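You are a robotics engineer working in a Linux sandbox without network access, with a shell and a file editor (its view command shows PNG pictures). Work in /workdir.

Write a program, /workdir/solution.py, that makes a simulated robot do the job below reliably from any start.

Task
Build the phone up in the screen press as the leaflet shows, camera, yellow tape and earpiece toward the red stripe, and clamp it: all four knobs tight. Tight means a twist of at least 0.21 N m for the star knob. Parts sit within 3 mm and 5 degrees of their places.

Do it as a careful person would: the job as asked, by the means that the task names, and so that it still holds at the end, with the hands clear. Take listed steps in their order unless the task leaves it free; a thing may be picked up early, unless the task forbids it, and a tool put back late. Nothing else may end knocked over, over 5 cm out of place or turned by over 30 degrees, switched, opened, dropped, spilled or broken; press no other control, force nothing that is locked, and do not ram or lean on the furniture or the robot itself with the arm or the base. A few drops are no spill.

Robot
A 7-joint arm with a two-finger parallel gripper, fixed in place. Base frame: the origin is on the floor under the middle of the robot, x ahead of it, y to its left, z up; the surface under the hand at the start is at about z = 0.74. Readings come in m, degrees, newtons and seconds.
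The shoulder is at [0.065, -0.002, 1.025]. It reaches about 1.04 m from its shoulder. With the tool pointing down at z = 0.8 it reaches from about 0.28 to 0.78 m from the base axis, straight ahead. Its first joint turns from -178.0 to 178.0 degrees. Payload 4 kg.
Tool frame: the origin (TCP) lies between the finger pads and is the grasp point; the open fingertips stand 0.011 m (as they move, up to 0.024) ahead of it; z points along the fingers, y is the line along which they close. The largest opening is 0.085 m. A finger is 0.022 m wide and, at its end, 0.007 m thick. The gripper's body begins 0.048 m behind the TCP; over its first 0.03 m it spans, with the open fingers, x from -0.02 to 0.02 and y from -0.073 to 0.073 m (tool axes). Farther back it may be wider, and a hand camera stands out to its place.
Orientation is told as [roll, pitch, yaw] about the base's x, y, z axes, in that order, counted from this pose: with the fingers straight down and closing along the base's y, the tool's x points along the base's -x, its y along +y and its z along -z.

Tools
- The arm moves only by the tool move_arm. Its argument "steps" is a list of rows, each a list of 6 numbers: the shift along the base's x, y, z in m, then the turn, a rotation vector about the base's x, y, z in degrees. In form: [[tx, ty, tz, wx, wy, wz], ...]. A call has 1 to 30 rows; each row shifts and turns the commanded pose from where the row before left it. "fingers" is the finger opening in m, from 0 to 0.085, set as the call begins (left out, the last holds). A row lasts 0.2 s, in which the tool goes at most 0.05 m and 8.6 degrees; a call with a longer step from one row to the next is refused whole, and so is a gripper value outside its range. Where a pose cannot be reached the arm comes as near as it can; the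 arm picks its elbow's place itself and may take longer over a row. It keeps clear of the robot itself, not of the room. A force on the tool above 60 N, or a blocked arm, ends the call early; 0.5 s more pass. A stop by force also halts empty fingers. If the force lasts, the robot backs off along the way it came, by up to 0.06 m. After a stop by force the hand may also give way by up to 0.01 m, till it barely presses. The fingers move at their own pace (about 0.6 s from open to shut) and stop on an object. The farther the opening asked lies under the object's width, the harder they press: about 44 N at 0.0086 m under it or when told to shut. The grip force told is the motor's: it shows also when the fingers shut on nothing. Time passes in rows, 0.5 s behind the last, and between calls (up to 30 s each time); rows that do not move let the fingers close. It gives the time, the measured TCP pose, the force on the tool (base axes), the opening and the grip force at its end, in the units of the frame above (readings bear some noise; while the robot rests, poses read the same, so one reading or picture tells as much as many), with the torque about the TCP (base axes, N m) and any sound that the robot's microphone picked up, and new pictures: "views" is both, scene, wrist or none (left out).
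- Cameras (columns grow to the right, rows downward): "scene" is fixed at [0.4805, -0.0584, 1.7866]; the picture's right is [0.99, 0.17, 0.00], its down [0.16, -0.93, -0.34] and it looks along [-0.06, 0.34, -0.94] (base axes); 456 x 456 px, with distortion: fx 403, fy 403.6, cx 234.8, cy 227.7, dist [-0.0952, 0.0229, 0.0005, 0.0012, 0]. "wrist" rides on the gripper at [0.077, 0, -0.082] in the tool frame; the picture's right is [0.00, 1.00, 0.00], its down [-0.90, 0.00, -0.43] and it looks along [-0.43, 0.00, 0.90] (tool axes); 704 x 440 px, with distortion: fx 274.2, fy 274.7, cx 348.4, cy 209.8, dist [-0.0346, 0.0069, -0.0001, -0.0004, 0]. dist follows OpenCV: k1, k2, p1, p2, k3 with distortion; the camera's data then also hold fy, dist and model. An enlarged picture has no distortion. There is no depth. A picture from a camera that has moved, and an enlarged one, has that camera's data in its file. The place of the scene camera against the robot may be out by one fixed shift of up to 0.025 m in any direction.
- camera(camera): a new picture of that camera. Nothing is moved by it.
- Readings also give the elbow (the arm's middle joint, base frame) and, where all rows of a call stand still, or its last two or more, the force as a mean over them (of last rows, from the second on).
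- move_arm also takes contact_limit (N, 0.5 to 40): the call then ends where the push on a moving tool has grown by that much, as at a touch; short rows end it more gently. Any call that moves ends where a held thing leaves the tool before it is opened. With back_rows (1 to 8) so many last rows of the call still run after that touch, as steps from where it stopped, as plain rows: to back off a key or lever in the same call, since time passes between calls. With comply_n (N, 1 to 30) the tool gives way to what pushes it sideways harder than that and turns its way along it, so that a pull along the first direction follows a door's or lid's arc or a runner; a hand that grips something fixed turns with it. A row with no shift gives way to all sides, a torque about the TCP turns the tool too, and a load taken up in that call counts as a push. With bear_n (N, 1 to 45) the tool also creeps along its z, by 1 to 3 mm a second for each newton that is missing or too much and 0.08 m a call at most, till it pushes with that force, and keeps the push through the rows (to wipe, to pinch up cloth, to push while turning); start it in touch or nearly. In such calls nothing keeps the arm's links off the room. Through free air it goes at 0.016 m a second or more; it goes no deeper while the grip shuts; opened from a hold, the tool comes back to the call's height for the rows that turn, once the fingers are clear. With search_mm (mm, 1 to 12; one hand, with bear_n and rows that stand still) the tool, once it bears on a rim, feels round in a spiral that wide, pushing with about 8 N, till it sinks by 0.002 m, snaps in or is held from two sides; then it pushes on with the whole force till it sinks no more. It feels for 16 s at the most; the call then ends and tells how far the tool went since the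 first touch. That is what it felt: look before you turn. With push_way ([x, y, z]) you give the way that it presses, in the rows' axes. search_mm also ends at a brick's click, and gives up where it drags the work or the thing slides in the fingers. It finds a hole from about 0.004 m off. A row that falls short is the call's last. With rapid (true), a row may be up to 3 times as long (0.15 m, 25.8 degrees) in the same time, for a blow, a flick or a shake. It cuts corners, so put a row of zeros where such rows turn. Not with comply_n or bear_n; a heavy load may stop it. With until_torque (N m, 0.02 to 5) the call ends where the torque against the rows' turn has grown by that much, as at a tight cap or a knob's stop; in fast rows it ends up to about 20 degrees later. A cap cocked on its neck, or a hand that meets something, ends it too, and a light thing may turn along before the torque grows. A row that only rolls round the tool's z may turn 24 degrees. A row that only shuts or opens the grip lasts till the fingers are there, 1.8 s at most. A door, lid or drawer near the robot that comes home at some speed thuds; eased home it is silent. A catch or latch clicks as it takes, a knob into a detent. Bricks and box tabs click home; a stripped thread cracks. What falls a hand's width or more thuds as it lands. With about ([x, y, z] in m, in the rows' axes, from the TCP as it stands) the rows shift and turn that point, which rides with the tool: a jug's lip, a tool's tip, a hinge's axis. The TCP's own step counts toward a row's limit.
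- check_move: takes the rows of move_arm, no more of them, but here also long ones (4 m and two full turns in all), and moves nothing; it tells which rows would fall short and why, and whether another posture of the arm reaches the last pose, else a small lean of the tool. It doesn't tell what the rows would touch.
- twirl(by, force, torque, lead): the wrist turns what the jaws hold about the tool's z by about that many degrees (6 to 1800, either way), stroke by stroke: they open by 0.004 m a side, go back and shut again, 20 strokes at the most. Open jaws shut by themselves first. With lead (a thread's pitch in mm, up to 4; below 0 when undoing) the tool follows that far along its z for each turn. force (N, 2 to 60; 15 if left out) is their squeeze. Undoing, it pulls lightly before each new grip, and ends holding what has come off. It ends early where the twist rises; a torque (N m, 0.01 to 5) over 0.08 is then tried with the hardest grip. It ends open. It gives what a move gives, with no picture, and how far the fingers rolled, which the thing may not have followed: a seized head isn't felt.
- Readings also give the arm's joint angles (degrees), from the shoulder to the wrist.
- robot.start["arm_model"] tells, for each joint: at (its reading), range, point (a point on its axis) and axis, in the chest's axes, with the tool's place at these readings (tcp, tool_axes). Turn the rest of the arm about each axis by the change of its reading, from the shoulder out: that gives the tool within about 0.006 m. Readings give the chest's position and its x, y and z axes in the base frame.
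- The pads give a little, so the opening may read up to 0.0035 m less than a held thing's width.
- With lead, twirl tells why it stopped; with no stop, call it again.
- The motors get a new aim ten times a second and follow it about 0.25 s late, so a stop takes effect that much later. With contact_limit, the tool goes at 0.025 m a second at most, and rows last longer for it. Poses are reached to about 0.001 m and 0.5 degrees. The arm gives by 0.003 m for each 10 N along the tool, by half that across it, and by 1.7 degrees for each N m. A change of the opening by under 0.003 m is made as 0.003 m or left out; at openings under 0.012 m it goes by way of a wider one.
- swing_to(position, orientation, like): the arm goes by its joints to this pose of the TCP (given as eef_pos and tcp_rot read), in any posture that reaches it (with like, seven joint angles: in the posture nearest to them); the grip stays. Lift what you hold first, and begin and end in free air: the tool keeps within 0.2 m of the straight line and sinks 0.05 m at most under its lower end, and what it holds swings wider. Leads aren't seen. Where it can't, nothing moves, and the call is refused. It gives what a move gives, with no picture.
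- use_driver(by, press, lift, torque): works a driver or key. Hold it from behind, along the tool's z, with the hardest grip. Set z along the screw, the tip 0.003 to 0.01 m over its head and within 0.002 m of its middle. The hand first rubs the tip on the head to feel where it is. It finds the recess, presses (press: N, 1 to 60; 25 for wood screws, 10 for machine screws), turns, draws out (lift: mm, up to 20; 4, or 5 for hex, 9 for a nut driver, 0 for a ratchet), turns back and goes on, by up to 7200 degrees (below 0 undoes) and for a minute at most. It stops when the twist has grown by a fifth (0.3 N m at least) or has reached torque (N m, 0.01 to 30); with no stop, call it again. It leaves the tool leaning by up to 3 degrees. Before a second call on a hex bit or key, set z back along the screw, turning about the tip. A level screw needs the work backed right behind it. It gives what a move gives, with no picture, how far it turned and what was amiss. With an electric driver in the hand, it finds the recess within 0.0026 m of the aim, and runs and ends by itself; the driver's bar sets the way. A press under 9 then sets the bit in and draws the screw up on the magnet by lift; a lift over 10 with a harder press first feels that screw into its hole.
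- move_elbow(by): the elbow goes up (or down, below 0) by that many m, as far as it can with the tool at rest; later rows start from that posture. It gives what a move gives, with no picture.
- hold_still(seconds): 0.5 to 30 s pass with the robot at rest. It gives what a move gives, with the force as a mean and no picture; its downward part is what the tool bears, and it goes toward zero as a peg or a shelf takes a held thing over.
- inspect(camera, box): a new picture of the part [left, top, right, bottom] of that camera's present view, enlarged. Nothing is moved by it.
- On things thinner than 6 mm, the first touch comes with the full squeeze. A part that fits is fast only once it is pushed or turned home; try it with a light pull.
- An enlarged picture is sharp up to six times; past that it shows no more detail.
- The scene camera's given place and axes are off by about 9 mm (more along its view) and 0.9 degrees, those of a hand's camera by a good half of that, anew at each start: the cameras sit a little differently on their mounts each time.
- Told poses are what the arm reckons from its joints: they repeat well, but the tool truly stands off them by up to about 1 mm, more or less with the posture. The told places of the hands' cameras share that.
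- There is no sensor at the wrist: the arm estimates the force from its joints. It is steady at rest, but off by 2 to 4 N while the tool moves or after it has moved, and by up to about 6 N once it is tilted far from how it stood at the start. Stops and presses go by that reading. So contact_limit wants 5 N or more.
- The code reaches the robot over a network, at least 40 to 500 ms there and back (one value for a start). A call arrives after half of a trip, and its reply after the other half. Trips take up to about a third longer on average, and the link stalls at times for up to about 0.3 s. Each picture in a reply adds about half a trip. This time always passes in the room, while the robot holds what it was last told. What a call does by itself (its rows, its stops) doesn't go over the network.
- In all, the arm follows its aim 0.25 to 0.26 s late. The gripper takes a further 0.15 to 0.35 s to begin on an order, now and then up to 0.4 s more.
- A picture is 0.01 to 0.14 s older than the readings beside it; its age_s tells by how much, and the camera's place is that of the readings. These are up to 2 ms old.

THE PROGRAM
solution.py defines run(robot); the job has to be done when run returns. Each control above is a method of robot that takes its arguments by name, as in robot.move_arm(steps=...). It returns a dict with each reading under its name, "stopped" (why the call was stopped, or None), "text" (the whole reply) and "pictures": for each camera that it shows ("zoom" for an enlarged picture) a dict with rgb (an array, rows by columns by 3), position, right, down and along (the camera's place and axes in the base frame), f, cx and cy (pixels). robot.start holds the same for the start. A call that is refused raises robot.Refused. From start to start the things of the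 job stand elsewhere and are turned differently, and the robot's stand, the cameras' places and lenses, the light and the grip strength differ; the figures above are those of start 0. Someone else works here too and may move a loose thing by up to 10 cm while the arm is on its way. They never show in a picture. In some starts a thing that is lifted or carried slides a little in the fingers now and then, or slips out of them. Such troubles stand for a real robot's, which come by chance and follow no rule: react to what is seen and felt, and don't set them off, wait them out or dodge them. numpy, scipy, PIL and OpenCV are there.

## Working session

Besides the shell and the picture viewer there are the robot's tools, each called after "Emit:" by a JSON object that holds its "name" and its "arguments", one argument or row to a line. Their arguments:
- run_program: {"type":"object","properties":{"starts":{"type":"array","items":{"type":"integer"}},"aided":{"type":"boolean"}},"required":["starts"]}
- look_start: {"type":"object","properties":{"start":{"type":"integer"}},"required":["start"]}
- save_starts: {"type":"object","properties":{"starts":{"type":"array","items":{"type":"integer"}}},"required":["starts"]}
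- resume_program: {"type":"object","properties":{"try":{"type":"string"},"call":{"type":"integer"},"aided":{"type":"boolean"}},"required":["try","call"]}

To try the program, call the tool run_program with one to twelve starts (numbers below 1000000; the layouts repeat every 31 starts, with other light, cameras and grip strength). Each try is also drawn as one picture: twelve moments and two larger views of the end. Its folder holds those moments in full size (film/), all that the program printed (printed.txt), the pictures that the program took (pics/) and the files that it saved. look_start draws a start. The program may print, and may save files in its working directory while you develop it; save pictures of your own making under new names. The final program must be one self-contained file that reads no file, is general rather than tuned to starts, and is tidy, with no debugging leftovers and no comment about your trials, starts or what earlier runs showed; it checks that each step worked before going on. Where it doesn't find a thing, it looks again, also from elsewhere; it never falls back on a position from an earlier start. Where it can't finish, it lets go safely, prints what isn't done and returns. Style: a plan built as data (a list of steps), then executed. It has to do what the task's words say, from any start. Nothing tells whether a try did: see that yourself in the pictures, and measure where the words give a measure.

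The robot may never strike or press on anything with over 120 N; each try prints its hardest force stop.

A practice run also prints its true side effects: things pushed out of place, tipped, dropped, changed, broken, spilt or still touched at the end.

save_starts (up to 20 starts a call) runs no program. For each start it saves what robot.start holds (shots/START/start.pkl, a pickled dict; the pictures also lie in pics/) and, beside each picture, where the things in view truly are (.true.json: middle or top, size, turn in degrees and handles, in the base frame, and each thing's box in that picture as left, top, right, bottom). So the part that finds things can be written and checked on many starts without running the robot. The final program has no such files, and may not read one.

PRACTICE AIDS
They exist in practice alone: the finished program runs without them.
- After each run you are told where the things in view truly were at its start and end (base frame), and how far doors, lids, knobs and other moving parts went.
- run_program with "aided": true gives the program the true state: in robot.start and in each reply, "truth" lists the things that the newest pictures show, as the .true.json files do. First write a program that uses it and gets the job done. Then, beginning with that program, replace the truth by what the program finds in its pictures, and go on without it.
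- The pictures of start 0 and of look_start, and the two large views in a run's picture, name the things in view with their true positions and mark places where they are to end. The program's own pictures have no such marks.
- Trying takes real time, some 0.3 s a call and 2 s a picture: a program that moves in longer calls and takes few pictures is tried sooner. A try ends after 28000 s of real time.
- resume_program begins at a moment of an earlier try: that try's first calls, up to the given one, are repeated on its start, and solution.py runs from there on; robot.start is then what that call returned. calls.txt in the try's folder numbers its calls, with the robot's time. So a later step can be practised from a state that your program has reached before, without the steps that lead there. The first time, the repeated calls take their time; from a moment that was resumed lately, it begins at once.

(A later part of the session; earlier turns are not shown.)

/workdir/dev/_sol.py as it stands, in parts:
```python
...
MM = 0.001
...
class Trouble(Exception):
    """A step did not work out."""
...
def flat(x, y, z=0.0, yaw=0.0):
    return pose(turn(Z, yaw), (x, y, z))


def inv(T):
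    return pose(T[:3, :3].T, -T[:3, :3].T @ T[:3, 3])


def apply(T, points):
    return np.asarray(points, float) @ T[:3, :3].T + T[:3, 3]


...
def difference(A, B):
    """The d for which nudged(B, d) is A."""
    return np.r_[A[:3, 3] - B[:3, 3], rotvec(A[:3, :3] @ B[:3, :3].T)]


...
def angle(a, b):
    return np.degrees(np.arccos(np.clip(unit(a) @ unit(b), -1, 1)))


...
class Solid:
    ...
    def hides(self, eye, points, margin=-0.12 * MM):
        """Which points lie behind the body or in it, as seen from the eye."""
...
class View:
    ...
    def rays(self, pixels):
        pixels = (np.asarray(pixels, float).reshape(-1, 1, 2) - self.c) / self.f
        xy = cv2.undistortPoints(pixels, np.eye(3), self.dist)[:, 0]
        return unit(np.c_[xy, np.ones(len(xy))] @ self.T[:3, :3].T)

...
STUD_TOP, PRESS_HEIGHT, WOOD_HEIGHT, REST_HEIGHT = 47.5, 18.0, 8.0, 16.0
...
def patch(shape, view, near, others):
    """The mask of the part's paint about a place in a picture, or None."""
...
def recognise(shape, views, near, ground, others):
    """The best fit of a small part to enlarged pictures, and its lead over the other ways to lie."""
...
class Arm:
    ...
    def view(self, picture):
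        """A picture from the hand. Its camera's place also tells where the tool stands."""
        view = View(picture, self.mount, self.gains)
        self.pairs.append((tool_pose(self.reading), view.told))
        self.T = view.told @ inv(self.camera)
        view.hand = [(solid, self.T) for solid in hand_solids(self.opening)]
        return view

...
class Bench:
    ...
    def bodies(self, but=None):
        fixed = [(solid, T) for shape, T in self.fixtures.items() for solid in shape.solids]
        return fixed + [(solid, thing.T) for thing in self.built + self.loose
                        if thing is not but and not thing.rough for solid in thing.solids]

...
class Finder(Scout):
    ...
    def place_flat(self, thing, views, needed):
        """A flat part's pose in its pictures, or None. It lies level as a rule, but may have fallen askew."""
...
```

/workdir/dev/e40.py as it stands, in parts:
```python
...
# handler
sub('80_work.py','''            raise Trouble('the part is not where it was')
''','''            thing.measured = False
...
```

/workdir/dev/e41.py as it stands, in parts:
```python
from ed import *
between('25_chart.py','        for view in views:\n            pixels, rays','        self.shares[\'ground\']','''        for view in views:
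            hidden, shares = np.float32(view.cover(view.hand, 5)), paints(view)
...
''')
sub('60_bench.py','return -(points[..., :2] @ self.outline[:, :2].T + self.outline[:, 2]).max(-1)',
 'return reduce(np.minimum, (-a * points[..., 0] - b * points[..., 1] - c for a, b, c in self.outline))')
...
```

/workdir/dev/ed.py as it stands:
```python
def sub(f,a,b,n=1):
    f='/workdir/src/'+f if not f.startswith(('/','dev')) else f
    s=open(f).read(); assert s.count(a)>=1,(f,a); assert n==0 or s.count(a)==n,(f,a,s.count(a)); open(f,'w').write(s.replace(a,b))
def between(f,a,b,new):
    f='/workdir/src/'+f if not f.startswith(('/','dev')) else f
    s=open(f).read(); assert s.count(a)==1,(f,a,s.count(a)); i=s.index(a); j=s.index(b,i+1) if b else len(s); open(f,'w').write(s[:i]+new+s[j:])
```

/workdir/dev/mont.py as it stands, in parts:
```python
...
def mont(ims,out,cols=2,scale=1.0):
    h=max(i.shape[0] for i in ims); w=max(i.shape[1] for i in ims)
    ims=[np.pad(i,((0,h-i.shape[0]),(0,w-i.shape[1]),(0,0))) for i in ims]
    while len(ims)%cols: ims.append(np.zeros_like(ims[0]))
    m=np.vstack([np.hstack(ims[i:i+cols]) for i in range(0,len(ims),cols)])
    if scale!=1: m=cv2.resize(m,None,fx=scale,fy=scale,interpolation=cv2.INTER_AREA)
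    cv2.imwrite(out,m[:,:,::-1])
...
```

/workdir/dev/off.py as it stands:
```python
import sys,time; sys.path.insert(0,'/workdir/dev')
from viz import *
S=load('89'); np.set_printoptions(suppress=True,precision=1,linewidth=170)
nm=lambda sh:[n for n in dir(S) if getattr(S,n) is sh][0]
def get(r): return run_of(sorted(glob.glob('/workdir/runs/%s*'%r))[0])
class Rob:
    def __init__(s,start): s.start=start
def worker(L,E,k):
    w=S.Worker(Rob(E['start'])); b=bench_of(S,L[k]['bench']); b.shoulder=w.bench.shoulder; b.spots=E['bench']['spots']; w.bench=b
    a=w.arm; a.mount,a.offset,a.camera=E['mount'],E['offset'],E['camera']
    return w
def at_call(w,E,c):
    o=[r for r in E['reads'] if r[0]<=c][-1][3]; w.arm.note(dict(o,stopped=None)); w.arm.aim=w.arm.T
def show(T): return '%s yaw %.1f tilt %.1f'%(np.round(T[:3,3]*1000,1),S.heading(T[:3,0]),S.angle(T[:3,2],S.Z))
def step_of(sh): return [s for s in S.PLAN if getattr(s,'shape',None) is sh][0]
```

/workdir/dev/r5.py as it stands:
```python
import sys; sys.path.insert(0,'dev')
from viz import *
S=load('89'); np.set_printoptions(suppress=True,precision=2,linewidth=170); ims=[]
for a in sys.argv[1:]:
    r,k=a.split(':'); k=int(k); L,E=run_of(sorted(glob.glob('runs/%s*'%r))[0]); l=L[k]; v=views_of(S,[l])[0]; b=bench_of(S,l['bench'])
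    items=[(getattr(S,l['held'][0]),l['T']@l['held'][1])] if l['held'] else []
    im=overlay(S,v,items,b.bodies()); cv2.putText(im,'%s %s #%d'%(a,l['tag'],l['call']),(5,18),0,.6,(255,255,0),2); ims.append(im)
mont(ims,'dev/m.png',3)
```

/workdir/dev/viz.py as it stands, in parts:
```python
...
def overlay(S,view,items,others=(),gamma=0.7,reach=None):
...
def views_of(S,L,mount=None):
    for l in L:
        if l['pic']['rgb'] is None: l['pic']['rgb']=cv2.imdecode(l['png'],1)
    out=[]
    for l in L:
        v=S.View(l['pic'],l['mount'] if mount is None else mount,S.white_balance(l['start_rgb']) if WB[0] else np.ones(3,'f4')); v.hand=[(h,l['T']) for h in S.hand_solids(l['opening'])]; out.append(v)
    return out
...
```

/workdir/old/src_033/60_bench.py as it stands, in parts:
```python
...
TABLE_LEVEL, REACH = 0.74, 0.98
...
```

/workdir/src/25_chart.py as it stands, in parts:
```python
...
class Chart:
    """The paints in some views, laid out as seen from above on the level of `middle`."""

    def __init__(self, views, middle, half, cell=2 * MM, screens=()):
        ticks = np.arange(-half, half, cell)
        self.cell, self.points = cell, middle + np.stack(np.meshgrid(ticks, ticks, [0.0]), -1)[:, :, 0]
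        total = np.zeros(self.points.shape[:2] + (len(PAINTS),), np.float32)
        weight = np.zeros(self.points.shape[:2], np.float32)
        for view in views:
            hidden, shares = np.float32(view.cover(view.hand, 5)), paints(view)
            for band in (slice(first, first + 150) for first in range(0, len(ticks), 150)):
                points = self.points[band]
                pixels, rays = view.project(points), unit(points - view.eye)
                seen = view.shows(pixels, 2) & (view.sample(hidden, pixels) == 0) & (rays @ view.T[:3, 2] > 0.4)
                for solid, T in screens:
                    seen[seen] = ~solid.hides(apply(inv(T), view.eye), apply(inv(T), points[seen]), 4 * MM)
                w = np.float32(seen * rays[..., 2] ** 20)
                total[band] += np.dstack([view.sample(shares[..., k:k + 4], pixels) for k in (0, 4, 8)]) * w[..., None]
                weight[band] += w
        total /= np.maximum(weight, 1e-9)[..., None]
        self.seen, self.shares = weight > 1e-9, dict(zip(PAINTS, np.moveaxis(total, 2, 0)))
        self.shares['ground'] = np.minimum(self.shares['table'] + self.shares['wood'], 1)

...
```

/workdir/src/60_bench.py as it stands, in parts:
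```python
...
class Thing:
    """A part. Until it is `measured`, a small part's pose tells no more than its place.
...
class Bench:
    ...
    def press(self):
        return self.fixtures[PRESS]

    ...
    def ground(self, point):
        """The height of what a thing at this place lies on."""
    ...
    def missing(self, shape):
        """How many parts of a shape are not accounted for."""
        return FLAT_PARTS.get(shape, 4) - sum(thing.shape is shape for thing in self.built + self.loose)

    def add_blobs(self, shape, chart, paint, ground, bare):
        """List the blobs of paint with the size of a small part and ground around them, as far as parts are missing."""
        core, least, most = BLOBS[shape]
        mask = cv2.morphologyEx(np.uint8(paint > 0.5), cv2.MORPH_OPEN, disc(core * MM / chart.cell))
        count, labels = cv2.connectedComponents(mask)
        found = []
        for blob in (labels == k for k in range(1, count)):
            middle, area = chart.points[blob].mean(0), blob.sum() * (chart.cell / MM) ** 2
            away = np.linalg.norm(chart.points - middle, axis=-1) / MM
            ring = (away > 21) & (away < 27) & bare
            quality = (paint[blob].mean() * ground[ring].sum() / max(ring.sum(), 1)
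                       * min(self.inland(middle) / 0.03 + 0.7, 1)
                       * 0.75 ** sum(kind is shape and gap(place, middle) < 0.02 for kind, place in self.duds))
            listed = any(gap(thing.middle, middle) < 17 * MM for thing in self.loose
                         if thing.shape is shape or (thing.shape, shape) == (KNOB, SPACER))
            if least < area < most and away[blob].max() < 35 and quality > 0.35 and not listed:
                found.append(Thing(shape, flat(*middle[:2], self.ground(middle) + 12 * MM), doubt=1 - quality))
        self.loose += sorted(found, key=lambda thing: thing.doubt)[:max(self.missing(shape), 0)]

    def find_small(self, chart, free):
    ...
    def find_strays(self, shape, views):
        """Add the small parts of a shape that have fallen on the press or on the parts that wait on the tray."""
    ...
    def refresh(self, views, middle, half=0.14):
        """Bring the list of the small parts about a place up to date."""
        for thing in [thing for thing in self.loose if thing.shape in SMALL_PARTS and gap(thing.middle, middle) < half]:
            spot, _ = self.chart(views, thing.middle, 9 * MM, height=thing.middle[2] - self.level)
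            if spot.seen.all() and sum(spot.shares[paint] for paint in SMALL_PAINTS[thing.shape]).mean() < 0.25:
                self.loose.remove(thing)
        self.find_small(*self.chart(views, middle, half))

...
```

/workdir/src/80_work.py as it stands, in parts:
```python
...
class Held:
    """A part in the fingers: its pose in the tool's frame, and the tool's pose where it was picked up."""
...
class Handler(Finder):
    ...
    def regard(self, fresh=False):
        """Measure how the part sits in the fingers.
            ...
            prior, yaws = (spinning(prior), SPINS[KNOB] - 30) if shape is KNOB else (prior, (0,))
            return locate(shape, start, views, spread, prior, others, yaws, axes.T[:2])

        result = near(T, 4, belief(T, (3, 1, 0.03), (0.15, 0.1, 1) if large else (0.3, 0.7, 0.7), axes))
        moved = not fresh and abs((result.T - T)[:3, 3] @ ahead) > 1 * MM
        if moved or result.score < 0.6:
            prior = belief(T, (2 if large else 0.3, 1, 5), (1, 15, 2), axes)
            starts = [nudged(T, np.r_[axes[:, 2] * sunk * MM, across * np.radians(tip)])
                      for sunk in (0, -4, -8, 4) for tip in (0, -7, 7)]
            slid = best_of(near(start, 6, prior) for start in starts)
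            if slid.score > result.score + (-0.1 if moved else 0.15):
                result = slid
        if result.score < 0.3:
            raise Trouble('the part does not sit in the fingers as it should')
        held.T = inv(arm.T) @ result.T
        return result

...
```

View /workdir/dev/m.png

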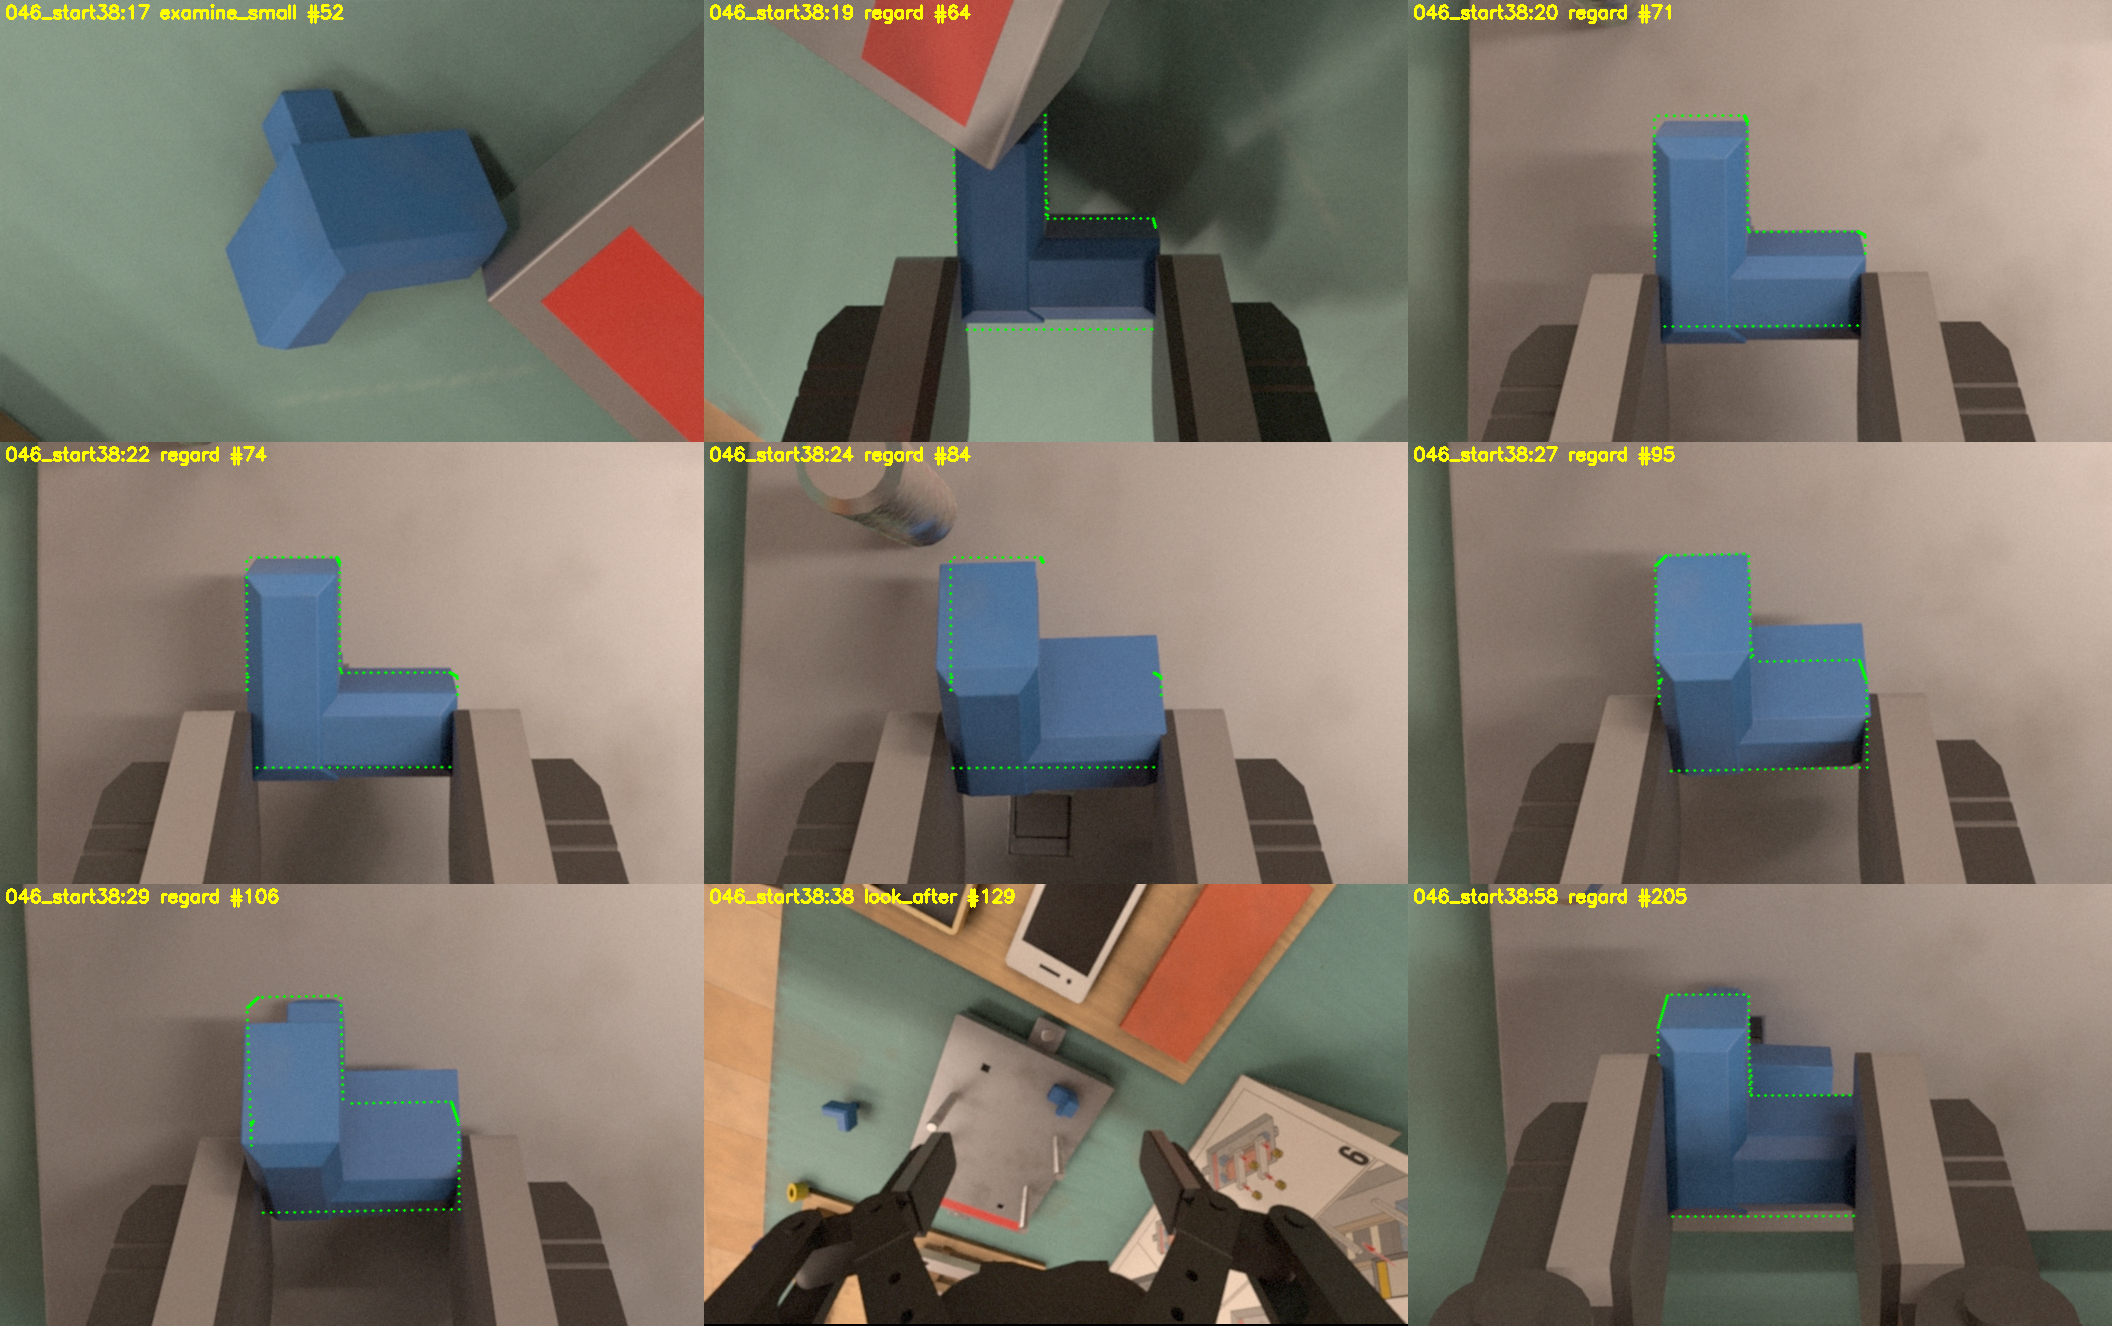

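```bash
cd /workdir/dev && python3 - <<'EOF'
from ed import *
sub('25_chart.py','''                for solid, T in screens:
                    seen[seen] = ~solid.hides(apply(inv(T), view.eye), apply(inv(T), points[seen]), 4 * MM)
''','''                beyond = points + rays * (TABLE_LEVEL - middle[2]) / rays[..., 2:]
                for solid, T in screens:
                    seen[seen] = ~solid.hides(apply(inv(T), view.eye), apply(inv(T), beyond[seen]), 4 * MM)
''')
sub('25_chart.py','''on the level of `middle`."""''','''on the level of `middle`, but for the `screens`."""''')
sub('60_bench.py','''                found.append(Thing(shape, flat(*middle[:2], self.ground(middle) + 12 * MM), doubt=1 - quality))
        self.loose += sorted(found, key=lambda thing: thing.doubt)[:max(self.missing(shape), 0)]
''','''                found.append((quality, middle))
        for quality, middle in sorted(found, key=lambda blob: -blob[0])[:max(self.missing(shape), 0)]:
            in_the_way = self.ground(middle) > self.level + REST_HEIGHT * MM
            self.loose.append(Thing(shape, flat(*middle[:2], self.ground(middle) + 12 * MM), doubt=1 - quality - in_the_way))
''')
sub('80_work.py','''                      for sunk in (0, -4, -8, 4) for tip in (0, -7, 7)]''','''                      for sunk, tip in list(product((0, -4, -8, 4), (0, -7, 7))) + [(0, 22), (0, -22), (0, 40), (0, -40)]]''')
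sub('80_work.py','''        if result.score < 0.3:
            raise Trouble('the part does not sit in the fingers as it should')
        held.T = inv(arm.T) @ result.T
''','''        if result.score > 0.42:
            held.T = inv(arm.T) @ result.T
        if result.score <= 0.42 or angle(held.T[:3, 2], (inv(held.source) @ held.thing.T)[:3, 2]) > 25:
            raise Trouble('the part does not sit in the fingers as it should')
''')
EOF
cd .. && cat > /tmp/x.py <<'EOF'
import sys; sys.path.insert(0,'/workdir/dev')
from off import *
L,E=get('046_start38')
w=worker(L,E,38); b=w.bench; vs=views_of(S,[L[38]]); b.refresh(vs,b.press[:3,3],0.22); b.find_strays(S.STOP,vs)
print([(np.round(t.middle*1e3).astype(int).tolist(),round(t.doubt,2)) for t in b.loose if t.shape is S.STOP])
for k in (19,20,24,25,27,29,58,60):
    w=worker(L,E,k); v=views_of(S,[L[k]])[0]; w.arm.T=L[k]['T']; w.arm.opening=L[k]['opening']; w.arm.still=True; w.arm.zoom=lambda *a:v
    T=L[k]['held'][1]; w.held=S.Held(S.Thing(S.STOP,w.arm.T@T),T,0.021,w.arm.T)
    try: r=w.regard(k==19); print(k,round(r.score,2),S.difference(w.held.T,T)*[1e3,1e3,1e3,57,57,57])
    except S.Trouble as e: print(k,e,S.difference(w.held.T,T)*[1e3,1e3,1e3,57,57,57])
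EOF
python3 /tmp/x.py; for s in 16 37 36; do echo "## $s"; grep -v '^$' runs/042_start$s/printed.txt | grep -vE 'settle|sight #|regard|lower|twirl' | tail -22 | cut -c1-150; done
```

```text
[([401, 177, 752], 0.0), ([846, 50, 752], 0.0), ([516, -11, 752], 0.0), ([443, 363, 770], np.float64(-0.58))]
19 0.74 [  0.1  -0.    0.4   0.1 -11.1   0. ]
20 0.66 [-0.4  0.  -0.2 -0.   0.  -0. ]
24 0.51 [ 2.3 -0.3 -4.9  0.3  8.  -0.7]
25 0.45 [-0. -0. -0.  0.  0. -0.]
27 0.47 [ 0.  0.  0.  0. -0. -0.]
29 the part does not sit in the fingers as it should [0. 0. 0. 0. 0. 0.]
58 0.43 [ 0.9  0.3  0.2  0.  -0.   0. ]
60 0.67 [ 0.6 -0.  -3.6  0.2  9.  -1.2]
## 16
 pick #1266 p343 op 28.8 grip 33
 let_go #1273 [333.2   9.5  -7.7] yaw -92.0 tilt 16.8 F [0.2 1.6 0.6]
 examine_small #1287 p347 KNOB True [681.8  96.4 748. ] yaw 44.5 tilt 0.0
 choose #1287 p347 w28+12 0>0 seat
 pick #1300 p349 op 28.4 grip 27
STRESS drop KNOB #1302 u 0.90 [62.6 43.3 60.3] yaw 63.1 tilt 0.2
 let_go #1304 [62.6 43.5 61.4] yaw 63.1 tilt 0.2 F [ 0.3 -0.5  1.2]
 look_after #1312 p350 
star knobs: stress; trying again
 examine_small #1319 p353 KNOB True [554.3 -40.7 739.9] yaw 14.6 tilt 0.0
 choose #1319 p353 w28+12 0>0 seat
 pick #1332 p355 op 28.4 grip 33
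 let_go #1345 [32.5 46.5 43.2] yaw -139.8 tilt 1.1 F [ 0.9 -0.4  1.3]
 measure #1357 p364 0.79 high 3.8 [ 0.03 -0.38  3.5 ] [-1.1  0.1 39.9]
 inspect #1357 p364 True
 examine_small #1371 p369 KNOB False [582.8 421.9 751.9] yaw 0.0 tilt 0.0
 examine_small #1395 p377 KNOB False [-67.2 814.1 751.9] yaw 0.0 tilt 0.0
 examine_small #1429 p389 KNOB False [465.9 403.4 751.9] yaw 0.0 tilt 0.0
 examine_small #1463 p401 KNOB False [525.2 347.5 751.9] yaw 0.0 tilt 0.0
stopped: the part is nowhere in sight
not done: star knobs, clamp
t 2623.9 real 1206.088877916336 cpu 188.088180525
## 37
 measure #1155 p305 0.74 high 3.7 [ 0.08 -0.1   3.36] [-1.4 -0.  37.6]
 inspect #1155 p305 True
 examine_small #1164 p308 KNOB True [390.1 235.6 740.8] yaw 44.8 tilt 0.0
 choose #1164 p308 w28+12 0>0 seat
 pick #1178 p310 op 28.3 grip 44
 let_go #1193 [-31.7  48.3  44.3] yaw -171.6 tilt 1.6 F [0.2 0.5 1.6]
 measure #1205 p319 0.70 high 3.7 [-0.02 -0.28  3.42] [-0.8  0.9 26.6]
 inspect #1205 p319 True
 examine_small #1212 p322 KNOB True [670.3 -31.5 740.8] yaw 28.8 tilt 0.0
 choose #1212 p322 w28+12 0>0 seat
 pick #1225 p324 op 28.3 grip 44
STRESS drop KNOB #1228 u 0.88 [ 25.7 -52.6  74.1] yaw 140.7 tilt 0.4
 let_go #1230 [ 25.5 -52.2  75.4] yaw 141.1 tilt 0.3 F [-0.2  0.4  3.7]
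 look_after #1238 p325 
star knobs: stress; trying again
looking for a part: no place to look from
 examine_small #1262 p333 KNOB False [366.6 283.2 752.8] yaw 0.0 tilt 0.0
 examine_small #1299 p345 KNOB False [397.9 469.9 752.8] yaw 0.0 tilt 0.0
 examine_small #1333 p357 KNOB False [482.8 389.7 752.8] yaw 0.0 tilt 0.0
stopped: the part is nowhere in sight
not done: star knobs, clamp
t 2263.8 real 1041.1751832962036 cpu 127.047177914
## 36
 examine_flat #579 p145 BATTERY True [185.9 594.2 752.9] yaw -37.4 tilt 10.9 0.57
 choose #579 p145 w50+12 11>0 seat
 pick #592 p147 op 50.4 grip 17
STRESS off BATTERY #604 [2.34 0.46 0.  ]
 let_go #604 [-10.5   1.2  11.1] yaw -0.1 tilt 0.1 F [-1.7  0.   0. ]
 measure #616 p156 0.84 high 0.8 [-0.79 -1.19  0.34] [ 0.5 -0.6  0.6]
 inspect #616 p156 True
done: battery
 examine_flat #623 p159 SCREEN True [247.7 480.7 755.7] yaw -39.8 tilt 0.0 0.99
 choose #623 p159 w58+12 0>0 seat
 pick #636 p161 op 58.1 grip 22
STRESS drop SCREEN #638 u 0.79 [-129.3   -5.3   31.3] yaw 1.0 tilt 0.2
 let_go #640 [-129.3   -5.4   31.3] yaw 1.0 tilt 0.2 F [-0.8 -0.3 -2. ]
 look_after #643 p161 
screen: stress; trying again
 examine_flat #670 p170 SCREEN False [307.1 448.3 747.7] yaw -43.9 tilt 0.0 0.14
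 examine_flat #716 p186 SCREEN False [308.1 447.9 755.7] yaw 136.0 tilt 0.0 0.44
 examine_flat #762 p202 SCREEN False [306.1 445.9 755.7] yaw -47.0 tilt 0.0 0.35
 examine_flat #808 p218 SCREEN False [308.1 449.9 755.7] yaw -42.5 tilt 0.0 0.12
stopped: the part is nowhere in sight
not done: screen, pressure pad, clamp bars, spacers, star knobs, clamp
t 1412.2 real 752.1203484535217 cpu 173.154503238
```

```bash
cd /workdir && python3 dev/r5.py 042_start16:350 042_start16:366 042_start16:368 042_start37:325 042_start37:326 042_start37:328 042_start36:162 042_start36:163 042_start36:165
```

```text
(no output)
```

View /workdir/dev/m.png

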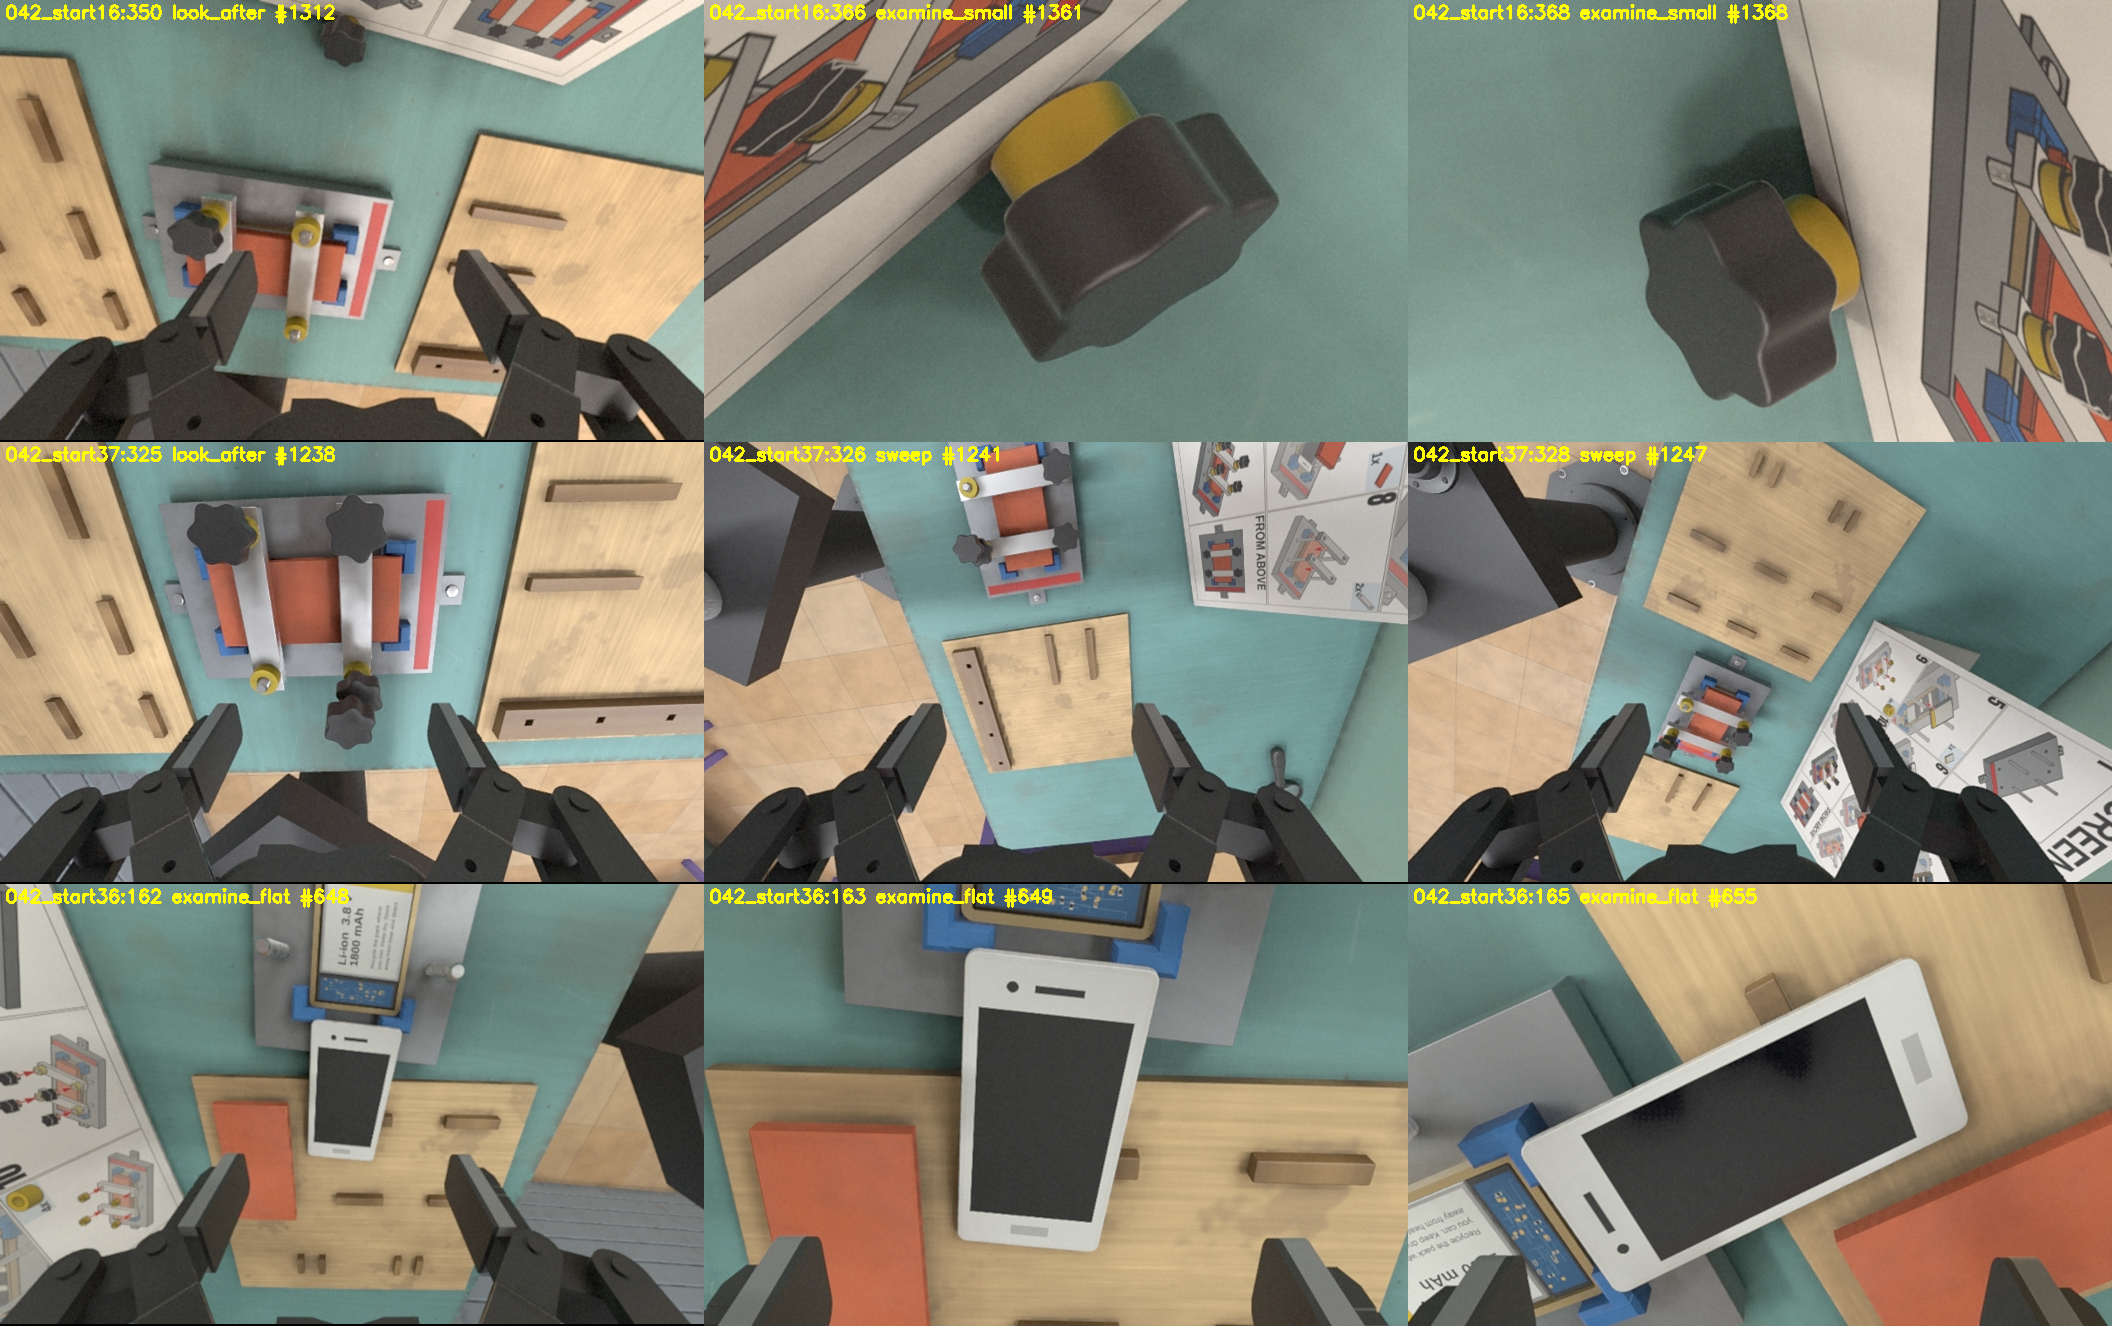

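```bash
cd /workdir && cat > /tmp/x.py <<'EOF'
import sys; sys.path.insert(0,'/workdir/dev')
from off import *
L,E=get('042_start36')
w=worker(L,E,163); b=w.bench; th=[t for t in b.loose if t.shape is S.SCREEN][0]; print(show(th.T),th.measured)
ims=[]
vs=views_of(S,L[163:167]); others=b.bodies(th)
for n in (2,3,4):
    _h=S.hunt
    def hunt(*a):
        r=list(_h(*a)); print([(round(f.score,2),round(f.worst,2),show(f.T)) for f in r]); hunt.r=r; return r
    S.hunt=hunt
    T=w.place_flat(th,vs[:n],0); S.hunt=_h; print(n,T is not None and show(T))
    ims+=[overlay(S,v,[(S.SCREEN,T)],others,reach=0.5) for v in vs[n-2:n]]
L,E=get('042_start16')
w=worker(L,E,366); b=w.bench; th=[t for t in b.loose if t.shape is S.KNOB][0]; print(show(th.T),th.measured)
vs=views_of(S,L[366:370]); others=b.bodies(th)
for n in (2,3,4):
    r,lead=S.recognise(S.KNOB,vs[:n],th.middle,b.ground,others); print(n,r.score,lead,show(r.T))
for v in vs[:3]:
    m=S.patch(S.KNOB,v,th.middle,others); im=overlay(S,v,[(S.KNOB,r.T)] if r.score else [],others)
    if m is not None: im[m]=im[m]//2+np.uint8([100,0,0])
    ims.append(im)
mont(ims,'/workdir/dev/m.png',3)
EOF
python3 /tmp/x.py
```

```text
[305.1 450.3 755.7] yaw 135.0 tilt 0.0 False
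[(np.float64(0.17), np.float64(0.05), '[299.  468.4 731.4] yaw 116.9 tilt 2.9'), (np.float64(0.18), np.float64(0.02), '[287.7 468.4 751.9] yaw 133.3 tilt 8.6'), (0.0, 0.0, '[279.3 486.9 727.5] yaw 120.0 tilt 0.0'), (np.float64(0.19), np.float64(0.12), '[278.8 478.7 750.8] yaw 135.0 tilt 6.3'), (0.0, 0.0, '[270.5 479.3 730.6] yaw 139.1 tilt 7.0'), (np.float64(0.22), np.float64(0.11), '[278.5 472.5 738.4] yaw 143.1 tilt 0.9'), (np.float64(0.15), np.float64(0.09), '[275.7 464.8 739.2] yaw 159.5 tilt 2.6'), (np.float64(0.1), np.float64(0.05), '[284.6 477.5 751. ] yaw 125.9 tilt 2.4')]
2 [307.9 449.  754.8] yaw -44.8 tilt 2.2
[(np.float64(0.09), np.float64(0.06), '[306.  461.6 750.5] yaw 116.0 tilt 3.0'), (np.float64(0.32), np.float64(0.1), '[277.8 476.6 730.7] yaw 136.0 tilt 11.2'), (np.float64(0.23), np.float64(0.14), '[285.9 480.8 740.8] yaw 119.9 tilt 1.4'), (np.float64(0.28), np.float64(0.17), '[278.8 481.6 741.2] yaw 131.7 tilt 0.9'), (np.float64(0.14), np.float64(0.07), '[272.9 477.4 737.5] yaw 138.2 tilt 8.5'), (np.float64(0.09), np.float64(0.02), '[283.3 468.2 753.6] yaw 142.1 tilt 1.9'), (np.float64(0.22), np.float64(0.17), '[275.4 465.  740.8] yaw 160.0 tilt 2.8'), (np.float64(0.21), np.float64(0.09), '[279.7 479.9 738. ] yaw 125.9 tilt 0.6')]
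3 [308.8 449.9 749.1] yaw -43.5 tilt 1.9
[(np.float64(0.09), np.float64(0.05), '[305.9 461.6 750.5] yaw 115.9 tilt 3.0'), (np.float64(0.17), np.float64(0.04), '[284.6 472.  754.8] yaw 136.4 tilt 2.3'), (np.float64(0.33), np.float64(0.15), '[285.7 480.8 740.6] yaw 119.8 tilt 0.8'), (np.float64(0.2), np.float64(0.03), '[279.8 476.8 754.3] yaw 135.7 tilt 3.8'), (np.float64(0.07), np.float64(0.03), '[273.1 477.5 737.7] yaw 138.0 tilt 8.7'), (np.float64(0.44), np.float64(0.04), '[283.7 473.  754.8] yaw 135.6 tilt 10.5'), (np.float64(0.21), np.float64(0.11), '[275.3 465.  740.8] yaw 160.3 tilt 1.1'), (np.float64(0.29), np.float64(0.18), '[280.3 479.3 739.3] yaw 125.5 tilt 1.6')]
4 [309.  449.9 749.2] yaw -44.2 tilt 0.9
[582.8 421.9 751.9] yaw 0.0 tilt 0.0 False
2 0.5573104070867316 0.6687104884764582 [592.5 421.7 746.9] yaw 62.9 tilt 52.4
3 0.5219988859603761 0.5889524556498009 [592.5 421.7 746.8] yaw -18.7 tilt 52.3
4 0.5184250579318652 0.5565529266752638 [592.5 421.7 746.9] yaw -18.7 tilt 52.3
```

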